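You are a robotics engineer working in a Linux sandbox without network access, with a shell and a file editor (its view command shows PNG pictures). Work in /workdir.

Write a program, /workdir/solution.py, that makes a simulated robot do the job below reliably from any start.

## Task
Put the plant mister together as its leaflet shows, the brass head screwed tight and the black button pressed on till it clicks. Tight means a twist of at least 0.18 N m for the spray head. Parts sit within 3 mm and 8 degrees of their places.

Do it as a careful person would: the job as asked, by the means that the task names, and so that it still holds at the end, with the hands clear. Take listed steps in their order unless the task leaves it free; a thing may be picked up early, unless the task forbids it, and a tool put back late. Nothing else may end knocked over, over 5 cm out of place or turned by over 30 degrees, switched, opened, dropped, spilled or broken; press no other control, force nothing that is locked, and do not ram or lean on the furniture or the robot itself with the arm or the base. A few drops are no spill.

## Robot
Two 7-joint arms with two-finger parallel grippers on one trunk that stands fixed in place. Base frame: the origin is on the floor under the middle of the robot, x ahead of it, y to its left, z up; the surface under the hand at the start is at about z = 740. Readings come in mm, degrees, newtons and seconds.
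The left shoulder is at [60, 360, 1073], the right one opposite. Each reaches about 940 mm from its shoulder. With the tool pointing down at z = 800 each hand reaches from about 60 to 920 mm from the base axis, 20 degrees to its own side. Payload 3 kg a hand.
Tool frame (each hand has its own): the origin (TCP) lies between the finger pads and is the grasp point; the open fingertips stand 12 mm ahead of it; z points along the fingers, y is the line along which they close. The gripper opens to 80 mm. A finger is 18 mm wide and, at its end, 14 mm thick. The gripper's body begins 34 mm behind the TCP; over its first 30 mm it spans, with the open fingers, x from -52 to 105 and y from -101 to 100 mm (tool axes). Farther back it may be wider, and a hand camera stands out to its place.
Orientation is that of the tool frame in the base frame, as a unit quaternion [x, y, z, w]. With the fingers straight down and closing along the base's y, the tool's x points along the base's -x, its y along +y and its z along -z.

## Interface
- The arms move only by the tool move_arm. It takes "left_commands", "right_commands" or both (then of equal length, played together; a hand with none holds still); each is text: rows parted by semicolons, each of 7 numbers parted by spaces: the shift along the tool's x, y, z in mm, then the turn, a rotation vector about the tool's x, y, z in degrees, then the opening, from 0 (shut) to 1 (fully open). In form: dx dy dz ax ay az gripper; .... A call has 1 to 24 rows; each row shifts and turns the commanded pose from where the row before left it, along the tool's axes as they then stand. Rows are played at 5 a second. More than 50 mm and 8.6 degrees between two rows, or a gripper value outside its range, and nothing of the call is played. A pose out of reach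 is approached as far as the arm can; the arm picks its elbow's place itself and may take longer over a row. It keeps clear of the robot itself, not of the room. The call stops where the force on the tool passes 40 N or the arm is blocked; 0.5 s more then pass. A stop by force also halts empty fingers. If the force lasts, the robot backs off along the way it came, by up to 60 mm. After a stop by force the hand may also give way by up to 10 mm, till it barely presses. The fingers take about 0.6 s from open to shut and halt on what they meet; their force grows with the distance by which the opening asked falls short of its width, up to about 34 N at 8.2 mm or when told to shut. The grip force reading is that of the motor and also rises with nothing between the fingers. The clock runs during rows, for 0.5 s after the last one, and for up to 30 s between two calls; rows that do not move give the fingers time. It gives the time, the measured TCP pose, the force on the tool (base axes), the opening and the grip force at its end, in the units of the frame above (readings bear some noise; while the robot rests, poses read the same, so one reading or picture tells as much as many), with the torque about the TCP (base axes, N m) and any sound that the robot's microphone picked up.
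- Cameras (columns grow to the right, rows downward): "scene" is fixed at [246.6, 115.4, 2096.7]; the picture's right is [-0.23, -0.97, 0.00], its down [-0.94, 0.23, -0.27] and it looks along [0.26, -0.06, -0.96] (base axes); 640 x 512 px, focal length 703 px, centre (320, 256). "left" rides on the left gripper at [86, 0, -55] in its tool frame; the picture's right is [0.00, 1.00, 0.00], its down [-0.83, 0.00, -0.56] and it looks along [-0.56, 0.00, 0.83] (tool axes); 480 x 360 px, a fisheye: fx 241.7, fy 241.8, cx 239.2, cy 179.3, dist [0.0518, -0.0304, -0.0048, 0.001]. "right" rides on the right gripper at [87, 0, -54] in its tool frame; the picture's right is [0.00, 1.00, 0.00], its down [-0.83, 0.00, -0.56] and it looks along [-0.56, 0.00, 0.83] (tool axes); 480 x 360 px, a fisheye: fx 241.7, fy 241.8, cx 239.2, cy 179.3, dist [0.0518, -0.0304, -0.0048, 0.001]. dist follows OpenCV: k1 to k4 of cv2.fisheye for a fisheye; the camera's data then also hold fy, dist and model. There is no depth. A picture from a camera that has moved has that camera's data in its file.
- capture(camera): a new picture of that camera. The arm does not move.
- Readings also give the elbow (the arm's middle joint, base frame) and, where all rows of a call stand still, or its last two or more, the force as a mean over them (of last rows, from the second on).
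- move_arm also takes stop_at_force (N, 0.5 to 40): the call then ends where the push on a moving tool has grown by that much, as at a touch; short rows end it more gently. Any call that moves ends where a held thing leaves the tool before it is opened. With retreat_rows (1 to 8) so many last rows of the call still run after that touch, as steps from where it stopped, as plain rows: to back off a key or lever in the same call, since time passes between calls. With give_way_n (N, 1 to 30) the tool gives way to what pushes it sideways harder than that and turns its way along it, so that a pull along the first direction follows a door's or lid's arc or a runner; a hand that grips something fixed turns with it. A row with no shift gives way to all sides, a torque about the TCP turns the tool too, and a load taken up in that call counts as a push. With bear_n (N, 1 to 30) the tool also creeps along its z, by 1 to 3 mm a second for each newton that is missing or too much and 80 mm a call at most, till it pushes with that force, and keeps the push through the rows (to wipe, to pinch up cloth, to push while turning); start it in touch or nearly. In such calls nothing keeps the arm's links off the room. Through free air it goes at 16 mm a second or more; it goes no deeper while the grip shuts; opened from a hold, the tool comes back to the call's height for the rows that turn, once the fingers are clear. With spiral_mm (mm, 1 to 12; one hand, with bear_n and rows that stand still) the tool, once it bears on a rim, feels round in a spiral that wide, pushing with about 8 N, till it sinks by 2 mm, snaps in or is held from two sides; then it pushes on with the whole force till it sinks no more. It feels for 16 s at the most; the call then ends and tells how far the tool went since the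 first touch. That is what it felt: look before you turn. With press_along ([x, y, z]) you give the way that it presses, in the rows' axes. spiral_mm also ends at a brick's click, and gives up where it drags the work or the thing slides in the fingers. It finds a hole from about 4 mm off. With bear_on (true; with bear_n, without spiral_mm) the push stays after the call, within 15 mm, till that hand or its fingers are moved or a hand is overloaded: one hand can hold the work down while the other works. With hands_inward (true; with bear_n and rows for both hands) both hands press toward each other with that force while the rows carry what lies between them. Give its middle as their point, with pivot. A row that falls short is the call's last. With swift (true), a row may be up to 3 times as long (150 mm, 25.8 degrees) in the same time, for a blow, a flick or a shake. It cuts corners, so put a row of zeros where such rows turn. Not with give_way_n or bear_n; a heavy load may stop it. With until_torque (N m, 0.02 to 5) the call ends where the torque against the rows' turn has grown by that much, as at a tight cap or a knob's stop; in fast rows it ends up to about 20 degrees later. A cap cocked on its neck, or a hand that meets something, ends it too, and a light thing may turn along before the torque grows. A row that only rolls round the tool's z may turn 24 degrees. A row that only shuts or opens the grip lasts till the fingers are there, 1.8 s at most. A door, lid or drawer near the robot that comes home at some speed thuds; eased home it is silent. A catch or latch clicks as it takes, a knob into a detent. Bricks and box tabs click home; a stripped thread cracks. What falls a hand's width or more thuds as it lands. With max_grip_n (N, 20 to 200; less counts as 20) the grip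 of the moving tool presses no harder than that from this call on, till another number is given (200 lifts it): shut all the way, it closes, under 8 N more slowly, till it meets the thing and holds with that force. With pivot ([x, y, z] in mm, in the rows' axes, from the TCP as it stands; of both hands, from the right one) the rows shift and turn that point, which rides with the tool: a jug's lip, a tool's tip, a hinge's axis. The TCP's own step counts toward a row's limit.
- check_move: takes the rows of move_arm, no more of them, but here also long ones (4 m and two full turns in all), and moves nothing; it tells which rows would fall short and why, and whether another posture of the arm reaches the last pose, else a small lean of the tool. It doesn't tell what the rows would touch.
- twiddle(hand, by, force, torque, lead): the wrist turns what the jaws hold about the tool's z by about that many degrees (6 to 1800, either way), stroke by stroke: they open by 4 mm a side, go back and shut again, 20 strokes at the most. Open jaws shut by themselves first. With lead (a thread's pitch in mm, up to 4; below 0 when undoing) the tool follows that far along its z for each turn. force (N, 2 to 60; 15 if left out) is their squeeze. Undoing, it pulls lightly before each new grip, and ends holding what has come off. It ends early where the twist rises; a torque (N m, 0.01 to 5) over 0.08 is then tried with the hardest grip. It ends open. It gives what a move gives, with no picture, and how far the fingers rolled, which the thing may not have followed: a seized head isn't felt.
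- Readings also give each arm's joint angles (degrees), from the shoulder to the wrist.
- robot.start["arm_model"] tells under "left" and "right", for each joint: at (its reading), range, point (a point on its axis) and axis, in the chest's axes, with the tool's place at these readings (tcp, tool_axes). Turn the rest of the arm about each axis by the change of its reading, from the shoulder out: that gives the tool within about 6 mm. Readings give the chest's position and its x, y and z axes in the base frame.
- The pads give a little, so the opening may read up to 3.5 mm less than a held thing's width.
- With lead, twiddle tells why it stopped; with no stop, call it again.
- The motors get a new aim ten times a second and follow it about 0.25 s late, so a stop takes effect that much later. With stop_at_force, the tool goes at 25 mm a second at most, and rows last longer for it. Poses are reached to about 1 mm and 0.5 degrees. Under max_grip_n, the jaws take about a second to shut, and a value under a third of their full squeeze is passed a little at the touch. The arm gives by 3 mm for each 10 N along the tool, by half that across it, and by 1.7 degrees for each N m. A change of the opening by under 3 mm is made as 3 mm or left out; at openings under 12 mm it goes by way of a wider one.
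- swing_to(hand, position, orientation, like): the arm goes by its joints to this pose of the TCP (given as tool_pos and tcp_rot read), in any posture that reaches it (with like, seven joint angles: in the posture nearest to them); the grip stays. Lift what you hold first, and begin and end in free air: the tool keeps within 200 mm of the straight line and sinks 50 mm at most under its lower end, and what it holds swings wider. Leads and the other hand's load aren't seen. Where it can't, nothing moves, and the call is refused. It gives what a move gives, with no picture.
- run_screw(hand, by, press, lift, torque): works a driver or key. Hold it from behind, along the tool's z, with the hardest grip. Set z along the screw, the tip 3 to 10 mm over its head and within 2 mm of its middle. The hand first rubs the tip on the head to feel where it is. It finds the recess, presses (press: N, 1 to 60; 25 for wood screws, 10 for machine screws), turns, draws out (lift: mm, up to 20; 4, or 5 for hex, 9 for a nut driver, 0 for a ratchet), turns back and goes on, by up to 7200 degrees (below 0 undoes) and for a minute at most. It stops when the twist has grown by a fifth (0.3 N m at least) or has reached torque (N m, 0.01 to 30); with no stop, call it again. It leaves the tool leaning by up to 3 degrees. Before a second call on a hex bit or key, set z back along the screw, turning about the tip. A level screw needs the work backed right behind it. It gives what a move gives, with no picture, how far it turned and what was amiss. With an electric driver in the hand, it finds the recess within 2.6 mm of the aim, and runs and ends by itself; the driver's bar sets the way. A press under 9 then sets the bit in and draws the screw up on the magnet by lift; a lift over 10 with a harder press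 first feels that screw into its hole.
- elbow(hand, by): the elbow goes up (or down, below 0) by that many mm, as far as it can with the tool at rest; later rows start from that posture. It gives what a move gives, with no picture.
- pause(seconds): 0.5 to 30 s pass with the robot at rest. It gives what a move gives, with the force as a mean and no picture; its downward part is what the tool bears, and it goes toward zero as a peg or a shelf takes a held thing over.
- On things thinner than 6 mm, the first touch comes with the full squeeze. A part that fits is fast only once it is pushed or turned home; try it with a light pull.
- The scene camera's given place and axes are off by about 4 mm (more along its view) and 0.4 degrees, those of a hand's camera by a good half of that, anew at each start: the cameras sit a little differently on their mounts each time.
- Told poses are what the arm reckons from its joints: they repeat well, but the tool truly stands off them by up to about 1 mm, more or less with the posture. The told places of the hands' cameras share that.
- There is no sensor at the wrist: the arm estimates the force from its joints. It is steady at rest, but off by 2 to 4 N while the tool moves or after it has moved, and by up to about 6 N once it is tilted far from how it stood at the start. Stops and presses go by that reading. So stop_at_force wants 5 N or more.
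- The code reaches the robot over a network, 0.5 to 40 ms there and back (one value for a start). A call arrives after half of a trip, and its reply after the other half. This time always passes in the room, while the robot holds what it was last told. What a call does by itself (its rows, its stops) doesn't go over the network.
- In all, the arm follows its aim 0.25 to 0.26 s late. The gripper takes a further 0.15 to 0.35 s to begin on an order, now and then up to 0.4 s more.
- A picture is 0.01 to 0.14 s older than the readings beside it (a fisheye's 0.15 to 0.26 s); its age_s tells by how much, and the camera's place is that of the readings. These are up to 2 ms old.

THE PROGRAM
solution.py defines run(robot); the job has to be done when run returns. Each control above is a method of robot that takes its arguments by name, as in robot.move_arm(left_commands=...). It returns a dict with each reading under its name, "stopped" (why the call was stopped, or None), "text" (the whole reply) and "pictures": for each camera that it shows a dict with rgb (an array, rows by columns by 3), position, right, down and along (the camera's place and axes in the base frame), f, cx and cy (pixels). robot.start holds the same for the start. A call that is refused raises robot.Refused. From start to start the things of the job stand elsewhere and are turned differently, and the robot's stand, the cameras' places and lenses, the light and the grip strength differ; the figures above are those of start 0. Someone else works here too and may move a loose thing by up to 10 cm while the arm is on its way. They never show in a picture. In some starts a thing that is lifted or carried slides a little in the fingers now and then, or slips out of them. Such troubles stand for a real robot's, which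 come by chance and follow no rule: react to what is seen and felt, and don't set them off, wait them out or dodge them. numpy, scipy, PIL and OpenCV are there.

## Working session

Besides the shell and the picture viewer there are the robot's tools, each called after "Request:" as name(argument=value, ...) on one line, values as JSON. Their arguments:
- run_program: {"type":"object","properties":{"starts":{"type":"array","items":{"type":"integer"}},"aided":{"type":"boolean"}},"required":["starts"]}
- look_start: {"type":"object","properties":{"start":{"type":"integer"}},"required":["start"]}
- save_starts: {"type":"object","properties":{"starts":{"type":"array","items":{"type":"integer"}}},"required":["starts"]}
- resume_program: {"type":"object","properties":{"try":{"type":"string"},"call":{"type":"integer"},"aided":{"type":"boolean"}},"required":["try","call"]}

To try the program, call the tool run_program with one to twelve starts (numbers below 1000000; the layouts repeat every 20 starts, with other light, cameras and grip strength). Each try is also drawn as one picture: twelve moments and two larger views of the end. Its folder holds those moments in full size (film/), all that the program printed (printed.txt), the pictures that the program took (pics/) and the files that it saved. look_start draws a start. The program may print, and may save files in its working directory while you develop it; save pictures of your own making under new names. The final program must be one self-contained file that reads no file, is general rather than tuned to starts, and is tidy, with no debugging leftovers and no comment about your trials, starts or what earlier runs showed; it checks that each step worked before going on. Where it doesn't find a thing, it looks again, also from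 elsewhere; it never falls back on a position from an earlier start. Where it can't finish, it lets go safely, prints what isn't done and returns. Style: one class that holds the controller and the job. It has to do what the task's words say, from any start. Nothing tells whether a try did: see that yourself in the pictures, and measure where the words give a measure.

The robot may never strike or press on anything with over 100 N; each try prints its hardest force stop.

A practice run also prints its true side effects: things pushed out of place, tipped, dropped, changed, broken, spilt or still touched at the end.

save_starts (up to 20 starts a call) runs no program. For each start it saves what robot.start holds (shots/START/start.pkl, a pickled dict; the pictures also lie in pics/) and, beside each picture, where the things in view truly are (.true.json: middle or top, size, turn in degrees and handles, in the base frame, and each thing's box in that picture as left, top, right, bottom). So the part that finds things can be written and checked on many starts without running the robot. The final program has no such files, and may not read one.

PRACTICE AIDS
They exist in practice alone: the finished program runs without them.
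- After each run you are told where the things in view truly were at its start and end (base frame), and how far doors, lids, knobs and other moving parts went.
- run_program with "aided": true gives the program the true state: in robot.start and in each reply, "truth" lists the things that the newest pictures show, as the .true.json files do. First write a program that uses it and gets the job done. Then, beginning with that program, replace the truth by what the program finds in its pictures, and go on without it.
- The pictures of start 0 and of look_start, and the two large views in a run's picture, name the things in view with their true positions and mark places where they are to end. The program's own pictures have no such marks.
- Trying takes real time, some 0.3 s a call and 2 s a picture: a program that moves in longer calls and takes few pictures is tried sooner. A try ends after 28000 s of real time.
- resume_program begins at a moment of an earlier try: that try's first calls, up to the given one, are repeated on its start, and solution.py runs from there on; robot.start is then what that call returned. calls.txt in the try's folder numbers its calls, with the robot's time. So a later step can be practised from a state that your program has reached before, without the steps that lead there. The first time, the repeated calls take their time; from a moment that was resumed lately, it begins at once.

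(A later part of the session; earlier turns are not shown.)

```bash
cd /workdir && ls && wc -l dev/main.py dev/tail.py && cat mkdev.sh
```

```text
dev
mkdev.sh
pics
runs
shots
solution.py
start0
  866 dev/main.py
   63 dev/tail.py
  929 total
#!/bin/sh
cat /workdir/dev/main.py /workdir/dev/tail.py > /workdir/solution.py
```

```bash
cd /workdir && sed -n 1,420p dev/main.py
```

```text
"""Puts the plant mister together: barrel, spring and plunger go into the bottle, then the head and the button on it.

The parts are solids of revolution. They are found by fitting their outlines to the hand cameras' pictures.
Lengths are in mm and angles in degrees. A hand's orientation is a yaw about the vertical and a lean about the line
along which it closes; with both at zero it points down, its camera toward the robot.
"""
from types import SimpleNamespace

import cv2
import numpy as np
from scipy import ndimage
from scipy.spatial import cKDTree
from scipy.spatial.transform import Rotation

TABLE = 740.0
UP = np.array([0.0, 0.0, 1.0])
GREEN, BRASS, GREY, BLACK, HOLE = range(5)
NOTHING = 255

# profile: (height, radius) from the part's base up. grip, width: where and how wide the fingers hold it.
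# rest, release, seat: the height of its base over the table as it is laid out, as it is let go and when it is home.
PARTS = {
    'bottle': SimpleNamespace(tint=GREEN, bore=0, grip=108, width=28, rest=0, release=0, seat=0,
                              profile=[(0, 27), (3, 29), (68, 29), (84, 25), (97, 14), (115, 14)]),
    'barrel': SimpleNamespace(tint=GREY, bore=7.4, grip=123, width=18.5, rest=6, release=10, seat=10,
                              profile=[(0, 3), (50, 3), (55, 9.6), (105, 9.6), (105, 14), (107.5, 14), (107.5, 9.5),
                                       (122, 9.5)]),
    'spring': SimpleNamespace(tint=GREY, bore=0, grip=32, width=11, rest=32, release=113, seat=78,
                              profile=[(0, 5.7), (32, 5.7)]),
    'plunger': SimpleNamespace(tint=BRASS, bore=0, grip=60, width=9, rest=22, release=110.5, seat=110,
                               profile=[(0, 4.7), (60.3, 4.7), (62, 3.9)]),
    'head': SimpleNamespace(tint=BRASS, bore=5.2, grip=20, width=36.5, rest=0, release=120, seat=112,
                            profile=[(0, 18.6), (13.5, 18.6), (13.5, 17.2), (29, 14), (32, 12.6)]),
    'button': SimpleNamespace(tint=BLACK, bore=0, grip=13.5, width=24, rest=0, release=162, seat=164,
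                              profile=[(0, 12), (12.5, 12.4), (14, 8), (15, 0)]),
}
RACKED = ('barrel', 'spring', 'plunger')
RACK_PITCH, RACK_SIZE = 50, (150, 60, 42)
NOZZLE_HEIGHT, NOZZLE_REACH = 23, 40.5
NECK_TOP, HEAD_DOWN, THREAD_TURN = 115, 105, 1120
CROWN_GRIP = 139.5
TIGHT = 0.6

SHOULDER = {'left': np.array([60.0, 360.0, TABLE]), 'right': np.array([60.0, -360.0, TABLE])}
PARK = {'left': np.array([380.0, 480.0, 1050.0]), 'right': np.array([380.0, -480.0, 1050.0])}
REACH, TRAVEL = 745, 1010
HOLD_LEAN, HOLD_HEIGHT = -62, 73
HOLD_POSTURE = [10, 10, 20, 135, 140, 30, -165]
PARK_POSTURE = [-10, -35, 0, 155, 0, 60, -10]
# Boxes as ranges of the tool's x, y and z; a finger's y counts outward from its pad.
FINGER = [((-9, 9), (0, 14), (-12, 12)), ((-12, 12), (0, 28), (-35, -12))]
BODY = [((-22, 22), (-101, 101), (-110, -35)), ((-52, -30), (-15, 15), (-80, -45)), ((75, 110), (-15, 15), (-85, -47)),
        ((22, 75), (-15, 15), (-100, -70)), ((-45, 45), (-45, 45), (-200, -110))]


def lattice(*ranges):
    return np.stack(np.meshgrid(*ranges, indexing='ij'), -1)


CELL = 4
GRID = lattice(np.arange(300.0, 1000, CELL), np.arange(-520.0, 480, CELL), [TABLE])[:, :, 0]


def unit(angle):
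    angle = np.radians(angle)
    return np.stack([np.cos(angle), np.sin(angle), 0 * angle], -1)


def bearing(vector):
    return np.degrees(np.arctan2(vector[1], vector[0]))


def apart(a, b):
    """Level distance."""
    return np.linalg.norm((a - b)[..., :2], axis=-1)


def raised(point, height):
    """The point of the same vertical at this height over the table."""
    return np.array([point[0], point[1], TABLE + height])


def wrap(angle, period=360):
    return (angle + period / 2) % period - period / 2


def ramp(value, low, high):
    return np.clip((value - low) / (high - low), 0, 1)


def tool_axes(yaw, lean=0.0):
    return Rotation.from_euler('ZY', [yaw, 180 + lean], degrees=True).as_matrix()


def hand_points(tcp, yaw, lean, width):
    """Points that fill the hand at this pose."""
    def fill(boxes):
        return np.vstack([lattice(*[np.linspace(a, b, (b - a) // 14 + 2) for a, b in box]).reshape(-1, 3)
                          for box in boxes])
    finger = fill(FINGER) + [0, width / 2, 0]
    return tcp + np.vstack([finger, finger * [1, -1, 1], fill(BODY)]) @ tool_axes(yaw, lean).T


def climb(score, start, spread, rounds):
    """Maximises a batch score by a random search that narrows round by round."""
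    rng = np.random.default_rng(0)
    best, spread = np.array(start, float), np.array(spread, float)
    for count in [800] + [150] * rounds:
        trials = best + rng.uniform(-1, 1, (count, len(best))) * spread
        trials[0] = best
        best, spread = trials[score(trials).argmax()], spread / 2
    return best


def fisheye(picture, offset=0.0):
    u, _, v = np.linalg.svd([picture['right'], picture['down'], picture['along']])
    return SimpleNamespace(rgb=picture['rgb'], eye=np.array(picture['position']) + offset, axes=u @ v,
                           lens=[*picture['dist'][::-1], 1], focal=np.array([picture['f'], picture['fy']]),
                           centre=np.array([picture['cx'], picture['cy']]))


def project(view, points):
    local = (points - view.eye) @ view.axes.T
    radius = np.hypot(local[..., 0], local[..., 1]) + 1e-9
    angle = np.arctan2(radius, local[..., 2])
    return local[..., :2] * (angle * np.polyval(view.lens, angle ** 2) / radius)[..., None] * view.focal + view.centre


def sample(image, pixels):
    rows = pixels.reshape(-1, pixels.shape[-2], 2).astype(np.float32)
    return cv2.remap(image, rows, None, cv2.INTER_LINEAR).reshape(pixels.shape[:-1] + image.shape[2:])


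def calibrate(picture, tcp, axes, width):
    """A camera's offset from its told place, by the seams between pads and fingers, and its colour of the table."""
    view = fisheye(picture)
    grey = cv2.GaussianBlur(view.rgb.mean(2).astype(np.float32), (0, 0), 0.7)
    corner = np.array([10.0, width / 2 + 8.8, -5.8])
    seam = corner + [step for d in range(2, 16, 2) for step in ((0, 0, d), (-d, 0, 0))]
    seam = np.vstack([seam, seam * [1, -1, 1]])
    outward = np.sign(seam) * [0, 1, 0]

    def step(offsets, gap):
        finger, pad = (sample(grey, project(view, tcp + (seam + d * outward - offsets[:, None]) @ axes.T))
                       for d in (gap, -gap))
        return (finger - pad).mean(1)
    rough = climb(lambda offsets: step(offsets, 2.0), [0, 0, 0], [9, 9, 9], 4)
    offset = climb(lambda offsets: step(offsets, 0.5), rough, [2, 2, 2], 6)
    wood = sample(view.rgb, project(view, GRID[45:105:2, 80:170:2].reshape(-1, 3)))
    unclipped = wood[:, 0] <= max(250, np.percentile(wood[:, 0], 20))
    return SimpleNamespace(offset=offset, wood=np.median(wood[unclipped], 0))


def make_view(picture, camera, tcp, axes, width, held):
    """A picture with its layers: how much each pixel has of each tint, of bare wood, and whether the hand hides it."""
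    view = fisheye(picture, axes @ camera.offset)
    smooth = cv2.GaussianBlur(view.rgb.astype(np.float32), (0, 0), 0.7)
    view.colour = np.log((smooth + 8) / (camera.wood + 8)).astype(np.float32)
    red, light, blue = view.colour.transpose(2, 0, 1)
    red = np.where(view.rgb[..., 0] > 250, np.maximum(red, light), red)
    green, blue = light - red, blue - (red + light) / 2
    plain = ramp(green, 0.36, 0.24)
    view.tints = {GREEN: ramp(green, 0.1, 0.35), BRASS: ramp(blue, -0.1, -0.55), GREY: plain * ramp(blue, 0.05, 0.2),
                  BLACK: plain * ramp(blue, -0.4, -0.2) * ramp(light, -0.25, -0.85), HOLE: ramp(light, -0.1, -1.5)}
    view.wood = ramp(abs(green), 0.13, 0.09) * ramp(abs(blue + 0.03), 0.18, 0.13)
    boxes = [lattice((-11, 11), side * (width / 2 + np.array(ys)), zs) for side in (1, -1)
             for ys, zs in (((0, 17), (-12, 13)), ((5, 30), (-24, 0)), ((12, 42), (-36, -16)))]
    boxes += [lattice((-20, 26), (y, y + 20), (-36, -35)) for y in range(-100, 100, 20)]
    hand = [(tcp + box.reshape(-1, 3) @ axes.T, GREY) for box in boxes]
    rows, columns = np.indices(light.shape)
    lit = np.hypot(columns - view.centre[0], rows - view.centre[1]) < 1.03 * view.focal[0]
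    view.open = ndimage.binary_erosion(lit & (paint(view, hand + held)[0] == NOTHING), iterations=3).astype(np.float32)
    return view


def slices(name, base, bore=True):
    """A part as thin convex pieces, each with its tint."""
    part = PARTS[name]
    circle = unit(np.arange(0, 360, 12))
    steps = np.array(part.profile, float)
    pieces = []
    for low, high in zip(steps, steps[1:]):
        levels = np.linspace(low, high, int(high[0] - low[0]) // 4 + 2)
        rings = [base + height * UP + radius * circle for height, radius in levels]
        pieces += [(np.vstack(pair), part.tint) for pair in zip(rings, rings[1:])]
    if part.bore and bore:
        pieces.append((base + (steps[-1, 0] + 0.1) * UP + part.bore * circle, HOLE))
    return pieces


def paint(view, pieces, scale=1):
    """Draws the pieces' tints from far to near; also gives each piece's hull."""
    canvas = np.full(np.array(view.rgb.shape[:2]) * scale, NOTHING, np.uint8)
    hulls = []
    for points, tint in sorted(pieces, key=lambda piece: -np.linalg.norm(piece[0].mean(0) - view.eye)):
        pixels = project(view, points)
        order = cv2.convexHull(pixels.astype(np.float32), returnPoints=False)[:, 0]
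        cv2.fillConvexPoly(canvas, np.round(pixels[order] * scale * 16).astype(np.int32), tint, shift=4)
        hulls.append((points[order], pixels[order], tint))
    return canvas, hulls


def outline(view, pieces, floor):
    """The visible edges above a height over the table, weighted so that all their directions count alike."""
    canvas, hulls = paint(view, pieces, 4)
    points = np.vstack([(corners + np.roll(corners, -1, 0)) / 2 for corners, _, _ in hulls])
    sides = np.vstack([np.roll(pixels, -1, 0) - pixels for _, pixels, _ in hulls])
    tints = np.concatenate([[tint] * len(pixels) for _, pixels, tint in hulls])
    lengths = np.linalg.norm(sides, axis=1) + 1e-9
    normals = sides[:, ::-1] * [1, -1] / lengths[:, None]
    inner, outer = (sample(canvas, 4 * (project(view, points) + d * normals)) for d in (-0.6, 0.6))
    keep = (inner == tints) & (outer != tints) & (outer != HOLE) & (points[:, 2] > TABLE + floor - 1)
    sectors = (tints * 8 + np.round(np.arctan2(*normals.T) * 4 / np.pi).astype(int) % 8)[keep]
    weights = lengths[keep] / (np.bincount(sectors, lengths[keep])[sectors] + 4)
    return SimpleNamespace(view=view, points=points[keep], normals=normals[keep], tints=tints[keep], weights=weights)


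def contrast(edges, shifts, gaps, sharp=False):
    """For each shift of the outlines, how well the pictures show each edge's tint on its inner side alone."""
    found = seen = 0
    for edge in edges:
        pixels = project(edge.view, edge.points + shifts[:, None])
        steps = np.zeros(pixels.shape[:2])
        for gap in gaps:
            inner, outer = pixels - gap * edge.normals, pixels + gap * edge.normals
            for tint in set(edge.tints):
                layer, own = edge.view.tints[tint], edge.tints == tint
                steps[:, own] += sample(layer, inner[:, own]) - sample(layer, outer[:, own])
            if sharp:
                change = sample(edge.view.colour, inner) - sample(edge.view.colour, outer)
                steps += np.minimum(np.linalg.norm(change, axis=-1), 1)
        weights = edge.weights * sample(edge.view.open, pixels)
        found, seen = found + (steps * weights).sum(1) / len(gaps), seen + weights.sum(1)
    return found / np.maximum(seen, sum(edge.weights.sum() for edge in edges) / 2)


def fit(views, model, base, spread, floor=0):
    """Shifts a model, a function from a base to pieces, onto the pictures. Gives the base and a score up to 1."""
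    for gaps, rounds, sharp in (((2, 5), 2, False), ((0.8, 1.6), 4, True)):
        edges = [edge for edge in (outline(view, model(base), floor) for view in views) if len(edge.points)]
        if not edges:
            return base, 0.0
        shift = climb(lambda shifts: contrast(edges, shifts, gaps, sharp), [0, 0, 0], spread, rounds)
        base, spread = base + shift, np.minimum(spread, 3)
    return base, contrast(edges, shift[None], (2, 3))[0]


def fit_part(views, name, base, spread, floor=0):
    return fit(views, lambda at: slices(name, at), base, spread, floor)


def vote(views, points, layer):
    """The mean of layer(view, pixels) at these points, over the views that show them."""
    found = seen = 0
    for view in views:
        pixels = project(view, points)
        visible = sample(view.open, pixels)
        found, seen = found + visible * layer(view, pixels), seen + visible
    return found / np.maximum(seen, min(2, len(views)))


def search(views, name, height, floor, region):
    """The likeliest places of an upright part in a region of the table, as (base, score)."""
    part = PARTS[name]
    heights, radii = np.array(part.profile).T
    evidence = 0
    for level in np.linspace(max(floor - height, 0), heights[-1], 5)[1:]:
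        axis = GRID + (height + level) * UP

        def stands_out(view, pixels):
            across = np.cross(axis - view.eye, UP)
            across *= (np.interp(level, heights, radii) + 7) / (np.linalg.norm(across, axis=-1, keepdims=True) + 1e-6)
            beside = [sample(view.tints[part.tint], project(view, axis + side * across)) for side in (1, -1)]
            return sample(view.tints[part.tint], pixels) - np.maximum(*beside)
        evidence += vote(views, axis, stands_out) / 4
    evidence = ndimage.gaussian_filter(evidence, 0.6) * region
    peaks = (evidence == ndimage.maximum_filter(evidence, 9)) & (evidence > 0.1)
    bases = GRID[peaks][np.argsort(-evidence[peaks])[:5]] + height * UP
    return [fit_part(views, name, base, (10, 10, 0), floor) for base in bases]


def find_nozzle(views, base, brass, expected=None):
    """The direction in which brass sticks out of the head; `brass` are the pieces that may hide it."""
    angles = np.arange(0, 360, 2.0)
    points = base + NOZZLE_HEIGHT * UP + np.arange(24, NOZZLE_REACH - 1, 1.5)[:, None, None] * unit(angles)
    score = 0 if expected is None else -abs(wrap(angles - expected)) / 90
    for view in views:
        clear = view.open * ndimage.binary_erosion(paint(view, brass)[0] == NOTHING, iterations=2)
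        score = score + sample(clear * (2 * view.tints[BRASS] - 0.8), project(view, points)).sum(0)
    return angles[ndimage.gaussian_filter1d(score, 2, mode='wrap').argmax()]


def chart(views):
    """Where the table is bare, and how high the leaflet and other people's things stand on it."""
    wood = vote(views, GRID, lambda view, pixels: sample(view.wood, pixels))
    paper = vote(views, GRID, lambda view, pixels: sample(view.tints[GREY] * (1 - view.tints[BLACK]), pixels))
    paper = ndimage.binary_opening((paper > 0.6) & (GRID[..., 0] > 600), np.ones((3, 12)))
    leaflet = np.minimum(np.cumsum(np.maximum.accumulate(paper), 0) * CELL * 3.0, 270)
    copper = vote(views, GRID, lambda view, pixels: sample(cv2.dilate(view.tints[BRASS], np.ones((9, 9))), pixels))
    return SimpleNamespace(wood=wood, leaflet=leaflet, copper=copper > 0.6)


class Mister:
    """The controller and the job. A step that goes wrong raises RuntimeError and is tried again after a fresh look."""

    def __init__(self, robot):
        self.robot = robot
        self.readings = dict(robot.start)
        self.opening = dict.fromkeys(SHOULDER, 1.0)
        self.yaw = dict.fromkeys(SHOULDER, 0.0)
        self.cameras = {hand: calibrate(robot.start['pictures'][hand], self.tcp(hand), self.axes(hand),
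                                        self.width(hand)) for hand in SHOULDER}
        self.at = {}  # the base of the bottle, and of each part that is not on it yet
        self.stack = {'bottle': 0.0}  # the parts put together so far, with their heights
        self.nozzle = 0.0
        self.turned = 0.0
        self.rack = self.table = self.clutter = None
        self.held = self.hold = None

    # Moving

    def call(self, control, **arguments):
        try:
            reply = control(**arguments)
        except self.robot.Refused as refusal:
            raise RuntimeError(f'a move was refused: {refusal}') from refusal
        self.readings.update(reply)
        return reply

    def tcp(self, hand):
        return np.array(self.readings[hand + '_tool_pos'], float)

    def axes(self, hand):
        return Rotation.from_quat(self.readings[hand + '_tcp_rot']).as_matrix()

    def width(self, hand):
        return self.readings[hand + '_width']

    def angles(self, hand):
        """The yaw, unwound to follow the wrist, and the lean."""
        axes = self.axes(hand)
        yaw = self.yaw[hand] + wrap(bearing(axes[:, 1]) - 90 - self.yaw[hand])
        return np.array([yaw, np.degrees(np.arctan2(axes[2, 0], -axes[2, 2]))])

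    def play(self, hand, rows, **options):
        text = '; '.join(' '.join(f'{value:.3f}' for value in [*row, self.opening[hand]]) for row in rows)
        reply = self.call(self.robot.move_arm, **{hand + '_commands': text}, **options)
        self.yaw[hand] = self.angles(hand)[0]
        return reply

    def glide(self, hand, to, yaw=None, lean=None, step=40, **options):
        """Goes straight toward a pose and gives the last reply, also where it was stopped."""
        start, axes, first = self.tcp(hand), self.axes(hand), self.angles(hand)
        last = np.array([first[0] if yaw is None else yaw, first[1] if lean is None else lean])
        count = int(max(np.linalg.norm(to - start) / step, np.linalg.norm(last - first) / 8)) + 1
        rows = []
        for angles in np.linspace(first, last, count + 1)[1:]:
            turn = Rotation.from_matrix(axes.T @ tool_axes(*angles))
            rows.append([*(axes.T @ (to - start) / count), *turn.as_rotvec(degrees=True)])
            axes = tool_axes(*angles)
        for index in range(0, count, 20):
            reply = self.play(hand, rows[index:index + 20], **options)
            if reply['stopped']:
                break
        return reply

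    def move(self, hand, to, yaw=None, lean=None, within=2.0, **options):
        """Goes straight to a pose, and makes up for what it fell short."""
        for _ in range(2):
            stopped = self.glide(hand, to, yaw, lean, **options)['stopped']
            if stopped:
                raise RuntimeError(f'the {hand} hand was stopped: {stopped}')
            miss = np.linalg.norm(self.tcp(hand) - to)
            if miss < within:
                return
        if miss > 4:
            raise RuntimeError(f'the {hand} hand fell {miss:.0f} mm short')

    def roll(self, hand, by, **options):
        """Turns the hand clockwise about its own axis, in calls that keep the yaw unambiguous."""
        calls, rows = int(abs(by) / 170) + 1, int(abs(by) / 15) + 1
        for _ in range(calls):
            reply = self.play(hand, [[0, 0, 0, 0, 0, by / calls / (rows // calls + 1)]] * (rows // calls + 1), **options)
            if reply['stopped']:
                raise RuntimeError(f'the {hand} hand was stopped: {reply["stopped"]}')

    def jaws(self, hand, width):
        self.opening[hand] = min(width / 80, 1.0)
        return self.play(hand, [[0] * 6])[hand + '_width']

    def travel(self, hand, to, yaw, lean=0.0):
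        """Goes up, across over everything on the table, and down."""
        if self.tcp(hand)[2] < TRAVEL - 5:
            self.move(hand, raised(self.tcp(hand), TRAVEL - TABLE))
        self.move(hand, raised(to, max(to[2], TRAVEL) - TABLE), yaw, lean)
        if to[2] < TRAVEL:
            self.move(hand, to, yaw, lean)

    def park(self, hand):
        if np.linalg.norm(self.tcp(hand) - PARK[hand]) > 10:
            self.travel(hand, PARK[hand], 0.0)

    def make_room(self, hand):
        self.park('left' if hand == 'right' else 'right')

    def swing(self, hand, to, yaw, lean, posture):
        orientation = Rotation.from_matrix(tool_axes(yaw, lean)).as_quat()
        self.call(self.robot.swing_to, hand=hand, position=to.tolist(), orientation=orientation.tolist(), like=posture)
        self.yaw[hand] = yaw

    # Looking

    def look(self, hand):
        self.call(self.robot.pause, seconds=0.5)
        picture = self.call(self.robot.capture, camera=hand)['pictures'][hand]
        held = []
        if self.held and self.held.hand == hand:
            held = slices(self.held.name, self.tcp(hand) + self.axes(hand) @ self.held.offset)
        return make_view(picture, self.cameras[hand], self.tcp(hand), self.axes(hand), self.width(hand), held)
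```

```bash
cd /workdir && sed -n 420,866p dev/main.py
```

```text
    def assembly(self, base):
        """The pieces of the bottle and of all that is on it."""
        return [piece for name, height in self.stack.items()
                for piece in slices(name, base + height * UP, bore='head' not in self.stack)]

    def pump(self, base):
        """The assembly without the bottle, whose clear wall has a less exact outline."""
        return [piece for piece in self.assembly(base) if piece[1] != GREEN]

    def floor(self, name):
        """The height below which the rack hides a part."""
        return RACK_SIZE[2] + 4 if name in RACKED and self.at[name][2] > TABLE + 3 else 0

    def track(self, views, name, spread=15):
        """Corrects the place of a part, the bottle with its load included. False where it is not there any more."""
        if name == 'bottle':
            base, score = fit(views, self.assembly, self.at[name], (spread, spread, 0))
        else:
            base, score = fit_part(views, name, self.at[name], (spread, spread, 0), self.floor(name))
        if score < 0.3:
            return False
        self.at[name] = base
        if name == 'head':
            self.nozzle = find_nozzle(views, base, slices(name, base), self.nozzle)
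        elif name == 'bottle' and 'head' in self.stack:
            brass = [piece for piece in self.assembly(base) if piece[1] == BRASS]
            self.nozzle = find_nozzle(views, raised(base, self.stack['head']), brass, self.nozzle)
        return True

    def survey(self):
        """Finds all parts from above, from other places if need be."""
        views = []
        for near, far, side in ((560, 610, 170), (480, 660, 260), (640, 520, 90)):
            for hand, sign in (('left', 1), ('right', -1)):
                self.make_room(hand)
                for x, y, yaw in ((far, side, -10), (near, 20, 10)):
                    self.travel(hand, np.array([x, sign * y, 1040.0]), sign * yaw, 10)
                    views.append(self.look(hand))
            missing = self.identify(views)
            if not missing:
                return
        raise RuntimeError(f'the {missing} is nowhere to be seen upright')

    def identify(self, views):
        """Notes the table and the parts that the views show. Gives the name of a thing that they don't, if any."""
        self.table = chart(views)
        region = (ndimage.uniform_filter(self.table.wood, 31) > 0.35) & (self.table.leaflet < 20)
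        if self.rack is None:
            self.find_rack(views, region)
        if self.rack is None or not self.find(views, 'bottle', region):
            return 'bottle' if self.rack else 'rack'
        newest = list(self.stack)[-1]
        if not self.sits(views, newest):
            del self.stack[newest]
        self.at = {name: base for name, base in self.at.items() if name == 'bottle' or name not in self.stack}
        for name in PARTS:
            if name not in self.stack and not (self.held and self.held.name == name or self.find(views, name, region)):
                return name
        self.track(views, 'bottle' if 'head' in self.stack else 'head', 3)
        if self.clutter is None:
            self.clutter = self.table.copper & ~np.any([apart(GRID, base) < 120 for base in self.at.values()], 0)
        return None

    def find(self, views, name, region):
        if name in RACKED:
            slot = self.rack.centre + (RACKED.index(name) - 1) * RACK_PITCH * unit(self.rack.yaw)
            places = [fit_part(views, name, raised(slot, PARTS[name].rest), (8, 8, 0), RACK_SIZE[2] + 4)]
        else:
            places = search(views, name, 0, 0, region)
        base, score = max(places, key=lambda place: place[1], default=(None, 0))
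        if score < {'barrel': 0.2, 'button': 0.7}.get(name, 0.4):
            return False
        self.at[name] = base
        return True

    def find_rack(self, views, region):
        """The rack is where a barrel, a spring and a plunger stand in a row."""
        floor = RACK_SIZE[2] + 4
        barrels, plungers = (search(views, name, PARTS[name].rest, floor, region) for name in ('barrel', 'plunger'))
        best = 1.1
        for barrel, barrel_score in barrels:
            for plunger, plunger_score in plungers:
                if abs(apart(barrel, plunger) - 2 * RACK_PITCH) < 12:
                    middle = raised((barrel + plunger) / 2, PARTS['spring'].rest)
                    spring, spring_score = fit_part(views, 'spring', middle, (6, 6, 0), floor)
                    if barrel_score + plunger_score + spring_score > best:
                        best = barrel_score + plunger_score + spring_score
                        self.rack = SimpleNamespace(centre=spring, yaw=bearing(plunger - barrel))

    def sits(self, views, name):
        """Whether a part shows at its place on the bottle; at another height it would seem to be off the axis."""
        if name in ('bottle', 'spring'):
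            return True
        floor = self.top(name) + 1 if name in RACKED else 0
        base, score = fit_part(views, name, raised(self.at['bottle'], self.stack[name]), (12, 12, 0), floor)
        return score > 0.25 and apart(base, self.at['bottle']) < 7

    def top(self, but=None):
        """The height of the assembly."""
        return max(height + PARTS[name].profile[-1][0] for name, height in self.stack.items() if name != but)

    # Planning

    def obstacles(self, *without):
        """Gives a function that tells the clearance of points from everything on the table but these parts."""
        tops = np.maximum(self.table.leaflet, 160.0 * self.clutter)
        along, across = ((GRID - self.rack.centre) @ unit(self.rack.yaw + turn) for turn in (0, 90))
        tops[(abs(along) < RACK_SIZE[0] / 2 + 2) & (abs(across) < RACK_SIZE[1] / 2 + 2)] = RACK_SIZE[2]
        for name in set(self.at) - set(without):
            for points, _ in self.assembly(self.at[name]) if name == 'bottle' else slices(name, self.at[name]):
                inside = apart(GRID, self.at[name]) < apart(points, self.at[name]).max() + 2
                tops[inside] = np.maximum(tops[inside], points[:, 2].max() - TABLE)
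        rows, columns, levels = np.nonzero(tops[..., None] > np.arange(0, 270, CELL))
        tree = cKDTree(GRID[rows, columns] + (levels[:, None] + 1) * CELL * UP)
        return lambda points: min(tree.query(points, distance_upper_bound=30)[0].min(), 30)

    def choose_hand(self, *places):
        return min(SHOULDER, key=lambda hand: max(apart(place, SHOULDER[hand]) for place in places))

    def choose_grip(self, hand, name):
        """The yaw with the most room for the hand; at the head, the nozzle has to pass between the fingers."""
        tcp = self.at[name] + PARTS[name].grip * UP
        heading, clearance = bearing(tcp - SHOULDER[hand]), self.obstacles(name)
        options = []
        for yaw in heading + np.arange(-100, 101, 5.0):
            skew = abs(wrap(self.nozzle - yaw, 180)) if name == 'head' else 0
            if skew <= 35:
                room = clearance(hand_points(tcp, yaw, 0, PARTS[name].width + 26))
                options.append((min(room, 22) - (abs(yaw - heading / 2) + skew) / 20, yaw, room))
        return max(options)[1:]

    def choose_hold(self, base, clearance):
        """The heading from which the left hand has the most room to hold a bottle from the side, and that room."""
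        options = []
        for offset in range(-50, -19, 5):
            heading = bearing(base - SHOULDER['left']) + offset
            room = min(clearance(hand_points(raised(base, HOLD_HEIGHT) - back * unit(heading), heading, HOLD_LEAN, 80))
                       for back in (7, 30, 55))
            options.append((min(room, 25) - abs(offset + 30) / 20, heading, room))
        return max(options)[1:]

    def workable(self, base, clearance, margin):
        """Whether both hands reach a bottle here, with room to turn the head and to hold the bottle."""
        if not all(470 < apart(base, shoulder) < REACH - margin for shoulder in SHOULDER.values()):
            return False
        ring = raised(base, CROWN_GRIP + 35) + 110 * unit(np.arange(0, 360, 10))
        return min(clearance(ring), self.choose_hold(base, clearance)[1]) > 12 + margin / 2

    def free_spots(self, name):
        """Places on the bare table, the best first: away from other things, and near the part."""
        bare = ndimage.minimum_filter(ndimage.uniform_filter(self.table.wood, 15), 15) > 0.5
        bare |= apart(GRID, self.at[name]) < 60
        spots = GRID[::5, ::5][bare[::5, ::5]]
        spots = spots[(abs(spots[:, 0] - 600) <= 80) & (abs(spots[:, 1]) < 200)]
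        others = [base for other, base in self.at.items() if other != name]
        others += [self.rack.centre + d * unit(self.rack.yaw) for d in (-65, 0, 65)]
        gaps = np.min([apart(spots, other) for other in others], 0)
        order = np.argsort(apart(spots, self.at[name]) / 5 - np.minimum(gaps, 140))
        return spots[order][gaps[order] > 85]

    # Handling

    def reach_for(self, hand, name):
        """Hovers over a part until two looks agree on its place. Gives the yaw to grip it with."""
        part = PARTS[name]
        self.make_room(hand)
        self.opening[hand] = (part.width + 26) / 80
        for _ in range(6):
            yaw, _ = self.choose_grip(hand, name)
            self.travel(hand, raised(self.at[name], TRAVEL - TABLE), yaw)
            for height in (TRAVEL - TABLE, self.at[name][2] - TABLE + part.grip + 45):
                expected = self.at[name]
                self.move(hand, raised(expected, height), yaw, 0)
                if not self.track([self.look(hand)], name):
                    self.survey()
                    self.make_room(hand)
                    break
                if apart(self.at[name], expected) > 8 or name == 'head' and abs(wrap(self.nozzle - yaw, 180)) > 42:
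                    break
            else:
                return yaw
        raise RuntimeError(f'the {name} does not stay in one place')

    def pick(self, hand, name):
        part = PARTS[name]
        yaw = self.reach_for(hand, name)
        base = self.at[name]
        self.move(hand, base + (part.grip + 20) * UP, yaw, 0, within=0.8)
        self.move(hand, base + part.grip * UP, yaw, 0, step=10, stop_at_force=15)
        width = self.jaws(hand, 0)
        if abs(width - part.width) > 4:
            raise RuntimeError(f'the fingers shut to {width:.0f} mm on the {name}')
        offset = self.axes(hand).T @ (base - self.tcp(hand)) * [1, 0, 1]
        self.held = SimpleNamespace(name=name, hand=hand, offset=offset, origin=base, yaw=yaw)

    def grip_for(self, base, yaw):
        """Where the TCP has to be for the held part to be at this base."""
        return base - tool_axes(yaw) @ self.held.offset

    def carry(self, base, yaw):
        """Takes the held part to a base in the air, no higher on the way than the things there need."""
        hand, name = self.held.hand, self.held.name
        start, goal, clearance = self.tcp(hand), self.grip_for(base, yaw), self.obstacles(name)
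        part = np.vstack([points for points, _ in slices(name, self.axes(hand) @ self.held.offset)])[::7]
        way = np.linspace([*start[:2], self.yaw[hand]], [*goal[:2], yaw], 12)
        height = max(start[2], goal[2])
        while height < TRAVEL + 20 and min(
                clearance(np.vstack([hand_points([x, y, height], turn, 0, self.width(hand)), part + [x, y, height]]))
                for x, y, turn in way) < 15:
            height += 15
        self.move(hand, raised(start, height - TABLE), step=25)
        self.move(hand, raised(goal, height - TABLE), yaw, 0, step=25)
        if height > goal[2]:
            self.move(hand, goal, yaw, 0, step=25)

    def let_go(self, rise):
        hand, name = self.held.hand, self.held.name
        self.jaws(hand, self.width(hand) + 20)
        self.held = None
        self.move(hand, self.tcp(hand) + rise * UP, lean=0, within=15)

    def set_down(self, base, yaw):
        name, hand = self.held.name, self.held.hand
        self.carry(base + (25 + self.floor(name)) * UP, yaw)
        self.glide(hand, self.grip_for(base, yaw) - UP, yaw, 0, step=5, stop_at_force=8)
        self.at[name] = base
        self.let_go(45)

    # The job

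    def stand_bottle(self):
        """Moves the bottle where it can't be worked on as it stands."""
        clearance = self.obstacles('bottle', *RACKED, 'head')
        if self.workable(self.at['bottle'], clearance, 0):
            return
        spot = next((spot for spot in self.free_spots('bottle') if self.workable(spot, clearance, 15)), None)
        if spot is None:
            raise RuntimeError('there is no room to work on the bottle')
        hand = self.choose_hand(self.at['bottle'])
        self.pick(hand, 'bottle')
        self.set_down(spot, self.yaw[hand] + bearing(spot - SHOULDER[hand]) - bearing(self.tcp(hand) - SHOULDER[hand]))
        if not self.track([self.look(hand)], 'bottle'):
            raise RuntimeError('the bottle does not stand where it was put')

    def aim(self):
        """Brings the held part over the bottle. Gives the point that it has to go to, and the hand's yaw."""
        hand, entry = self.held.hand, self.top()
        for _ in range(5):
            expected = self.at['bottle']
            yaw = bearing(expected - SHOULDER[hand]) / 2
            self.carry(raised(expected, entry + 22 + PARTS[self.held.name].profile[0][1]), yaw)
            view = self.look(hand)
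            if not self.track([view], 'bottle'):
                self.survey()
                self.make_room(hand)
            elif apart(self.at['bottle'], expected) < 6:
                if 'barrel' in self.stack:
                    self.at['bottle'], _ = fit([view], self.pump, self.at['bottle'], (4, 4, 0), NECK_TOP + 1)
                return self.at['bottle'], yaw
        raise RuntimeError('the bottle does not stay in one place')

    def lower(self, target, yaw):
        """Lowers the held part onto the assembly; where it meets a rim, it tries again a little beside that."""
        hand, name = self.held.hand, self.held.name
        part, entry = PARTS[name], self.top()
        for x, y in ((0, 0), (1.8, 0), (-1.8, 0), (0, 1.5), (0, -1.5), (3.5, 0), (-3.5, 0), (5, 0), (-5, 0)):
            point = target + tool_axes(yaw) @ [x, y, 0]
            self.move(hand, self.grip_for(raised(point, entry + 10), yaw), yaw, 0, within=0.6)
            reply = self.glide(hand, self.grip_for(raised(point, part.release), yaw), yaw, 0, step=5, stop_at_force=10)
            if self.width(hand) < part.width - 5:
                raise RuntimeError(f'the {name} slipped out')
            height = self.tcp(hand)[2] - self.grip_for(raised(point, 0), yaw)[2]
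            if name == 'button':
                if 'snap' in str(reply.get('heard')) or 'snap' in str(self.play(hand, [[0] * 6] * 8, bear_n=20).get('heard')):
                    return
            elif height < part.release + 10:
                return
            self.move(hand, self.tcp(hand) + (entry + 10 - height) * UP, within=15)
        raise RuntimeError(f'the {name} does not go on')

    def fit_on(self, name):
        """Takes a part to the bottle, and makes sure that it sits there."""
        if name in self.stack:
            return
        if name == 'barrel':
            self.stand_bottle()
        part, hand = PARTS[name], self.choose_hand(self.at[name], self.at['bottle'])
        self.pick(hand, name)
        gripped = self.yaw[hand]
        self.lower(*self.aim())
        self.stack[name] = part.seat
        del self.at[name]
        self.let_go(self.top() + 35 - part.release - part.grip)
        if name == 'head':
            self.nozzle += self.yaw[hand] - gripped
        if not self.sits([self.look(hand)], name):
            raise RuntimeError(f'the {name} does not seem to sit on the bottle')

    def over_head(self, yaw):
        """Hovers with the right hand over the assembly until it is seen to be right below."""
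        self.opening['right'] = 0.75
        for _ in range(4):
            expected = self.at['bottle']
            if apart(self.tcp('right'), expected) > 30:
                self.travel('right', raised(expected, 190), yaw)
            elif abs(self.yaw['right'] - yaw) > 30:
                self.roll('right', self.yaw['right'] - yaw)
            self.move('right', raised(expected, 190), yaw, 0)
            if not self.track([self.look('right')], 'bottle'):
                raise RuntimeError('the bottle is not under the hand')
            if apart(self.at['bottle'], expected) < 12:
                return
        raise RuntimeError('the bottle does not stay in one place')

    def leave_head(self):
        self.jaws('right', 60)
        self.move('right', self.tcp('right') + 55 * UP, within=15)

    def run_down(self, goal):
        """Turns the head, pressed down, past the end of its thread until the nozzle points toward `goal`."""
        self.make_room('right')
        for _ in range(16):
            heading = bearing(self.at['bottle'] - SHOULDER['right'])
            expected = self.nozzle
            yaw = heading + 100 + wrap(expected - heading - 100, 180)
            self.over_head(yaw)
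            lag = wrap(self.nozzle - expected)
            self.turned -= lag
            left = max(THREAD_TURN - self.turned, 0)
            left += (self.nozzle - left - goal + 15) % 360 - 15
            if left < 15 and self.turned > THREAD_TURN - 15:
                return
            if abs(wrap(lag, 180)) > 20:
                continue
            self.move('right', raised(self.at['bottle'], CROWN_GRIP), yaw, 0, step=15)
            width = self.jaws('right', 0)
            if not 25 < width < 39:
                raise RuntimeError(f'the fingers shut to {width:.0f} mm on the head')
            self.roll('right', min(left, 180, yaw - heading + 105), bear_n=10)
            self.turned += yaw - self.yaw['right']
            self.nozzle -= yaw - self.yaw['right']
            self.stack['head'] = np.interp(self.turned, (0, THREAD_TURN), (PARTS['head'].seat, HEAD_DOWN))
            self.leave_head()
        raise RuntimeError('the head does not follow the hand')

    def hold_bottle(self, heading):
        """Grips the bottle from the side with the left hand, its wrist turned over."""
        self.make_room('left')
        self.park('left')
        self.opening['left'] = 1.0
        base, forward = self.at['bottle'], unit(heading)
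        outward = unit(bearing(base - SHOULDER['left']))
        stage = raised(SHOULDER['left'] + max(apart(base, SHOULDER['left']) - 30, 580) * outward, 350)
        self.swing('left', stage, heading, HOLD_LEAN, HOLD_POSTURE)
        self.hold = SimpleNamespace(stage=stage, back=raised(base, HOLD_HEIGHT) - 55 * forward)
        self.move('left', self.hold.back + 140 * UP, heading, HOLD_LEAN)
        self.move('left', self.hold.back + 30 * UP, heading, HOLD_LEAN, step=20)
        view = self.look('left')
        seen, score = fit([view], self.assembly, base, (8, 8, 3))
        if score < 0.3 or apart(seen, base) > 8:
            raise RuntimeError('the bottle is not in front of the hand')
        self.move('left', self.hold.back, heading, HOLD_LEAN, step=15)
        self.move('left', raised(base, HOLD_HEIGHT) - 7 * forward, heading, HOLD_LEAN, step=15)
        width = self.jaws('left', 0)
        if abs(width - 56) > 5:
            raise RuntimeError(f'the fingers shut to {width:.0f} mm on the bottle')
        return view

    def release_bottle(self):
        self.jaws('left', 80)
        if self.tcp('left')[2] < self.hold.back[2] + 130:
            self.move('left', raised(self.hold.back, self.tcp('left')[2] - TABLE), step=15)
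            self.move('left', self.hold.back + 140 * UP)
        self.move('left', self.hold.stage)
        self.swing('left', PARK['left'], 0.0, 0.0, PARK_POSTURE)
        self.hold = None

    def twist(self):
        """Turns the head on the held bottle, a finger against the nozzle. Tells whether the torque rose."""
        heading = bearing(self.at['bottle'] - SHOULDER['right'])
        self.over_head(heading + 60 + wrap(self.nozzle + 155 - heading - 60))
        yaw = self.yaw['right'] + wrap(self.nozzle + 155 - self.yaw['right'])
        self.move('right', raised(self.at['bottle'], CROWN_GRIP), yaw, 0, step=15)
        self.play('right', [[0] * 6] * 4, bear_n=6)
        self.jaws('right', 0)
        reply = self.play('right', [[0] * 6] * 4 + [[0, 0, 0, 0, 0, 1.8]] * 20, bear_n=16, until_torque=TIGHT)
        went = yaw - self.yaw['right']
        self.jaws('right', 60)
        self.roll('right', -10)
        self.leave_head()
        self.nozzle -= max(went - 13, 0)
        return 'torque' in str(reply['stopped'])

    def screw(self):
        heading, _ = self.choose_hold(self.at['bottle'], self.obstacles('bottle'))
        self.run_down(heading + 25)
        self.hold_bottle(heading)
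        tight = self.twist()
        self.park('right')
        self.release_bottle()
        if not tight:
            self.turned = THREAD_TURN - 180
            raise RuntimeError('the head is not tight yet')

    def clear_hands(self):
        """Lets go of everything, where it is safe, and takes the hands away."""
        if self.held and self.width(self.held.hand) > PARTS[self.held.name].width - 5:
            self.set_down(self.held.origin, self.held.yaw)
        self.held = None
        for hand in ('right', 'left'):
            if hand == 'left' and self.hold:
                self.release_bottle()
            self.jaws(hand, max(self.width(hand) + 10, 30) if self.tcp(hand)[2] < TRAVEL - 5 else 80)
            self.park(hand)

    def attempt(self, step, *arguments):
        for tries_left in range(4, -1, -1):
            try:
                return step(*arguments)
            except RuntimeError as trouble:
                if not tries_left:
                    raise
                print(f'Trying again: {trouble}.')
                self.clear_hands()
                self.survey()

    def run(self):
        steps = [(f'the {name} put in', self.fit_on, name) for name in RACKED]
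        steps += [('the head put on', self.fit_on, 'head'), ('the head screwed tight', self.screw),
                  ('the button clicked on', self.fit_on, 'button')]
        try:
            self.survey()
            while steps:
                self.attempt(*steps[0][1:])
                steps.pop(0)
            print('The mister is put together.')
        except RuntimeError as trouble:
            print(f'Stopped: {trouble}. Not done: {", ".join(step[0] for step in steps)}.')
        try:
            self.clear_hands()
        except RuntimeError as trouble:
            print(f'The hands are not clear: {trouble}.')


def run(robot):
    Mister(robot).run()
```

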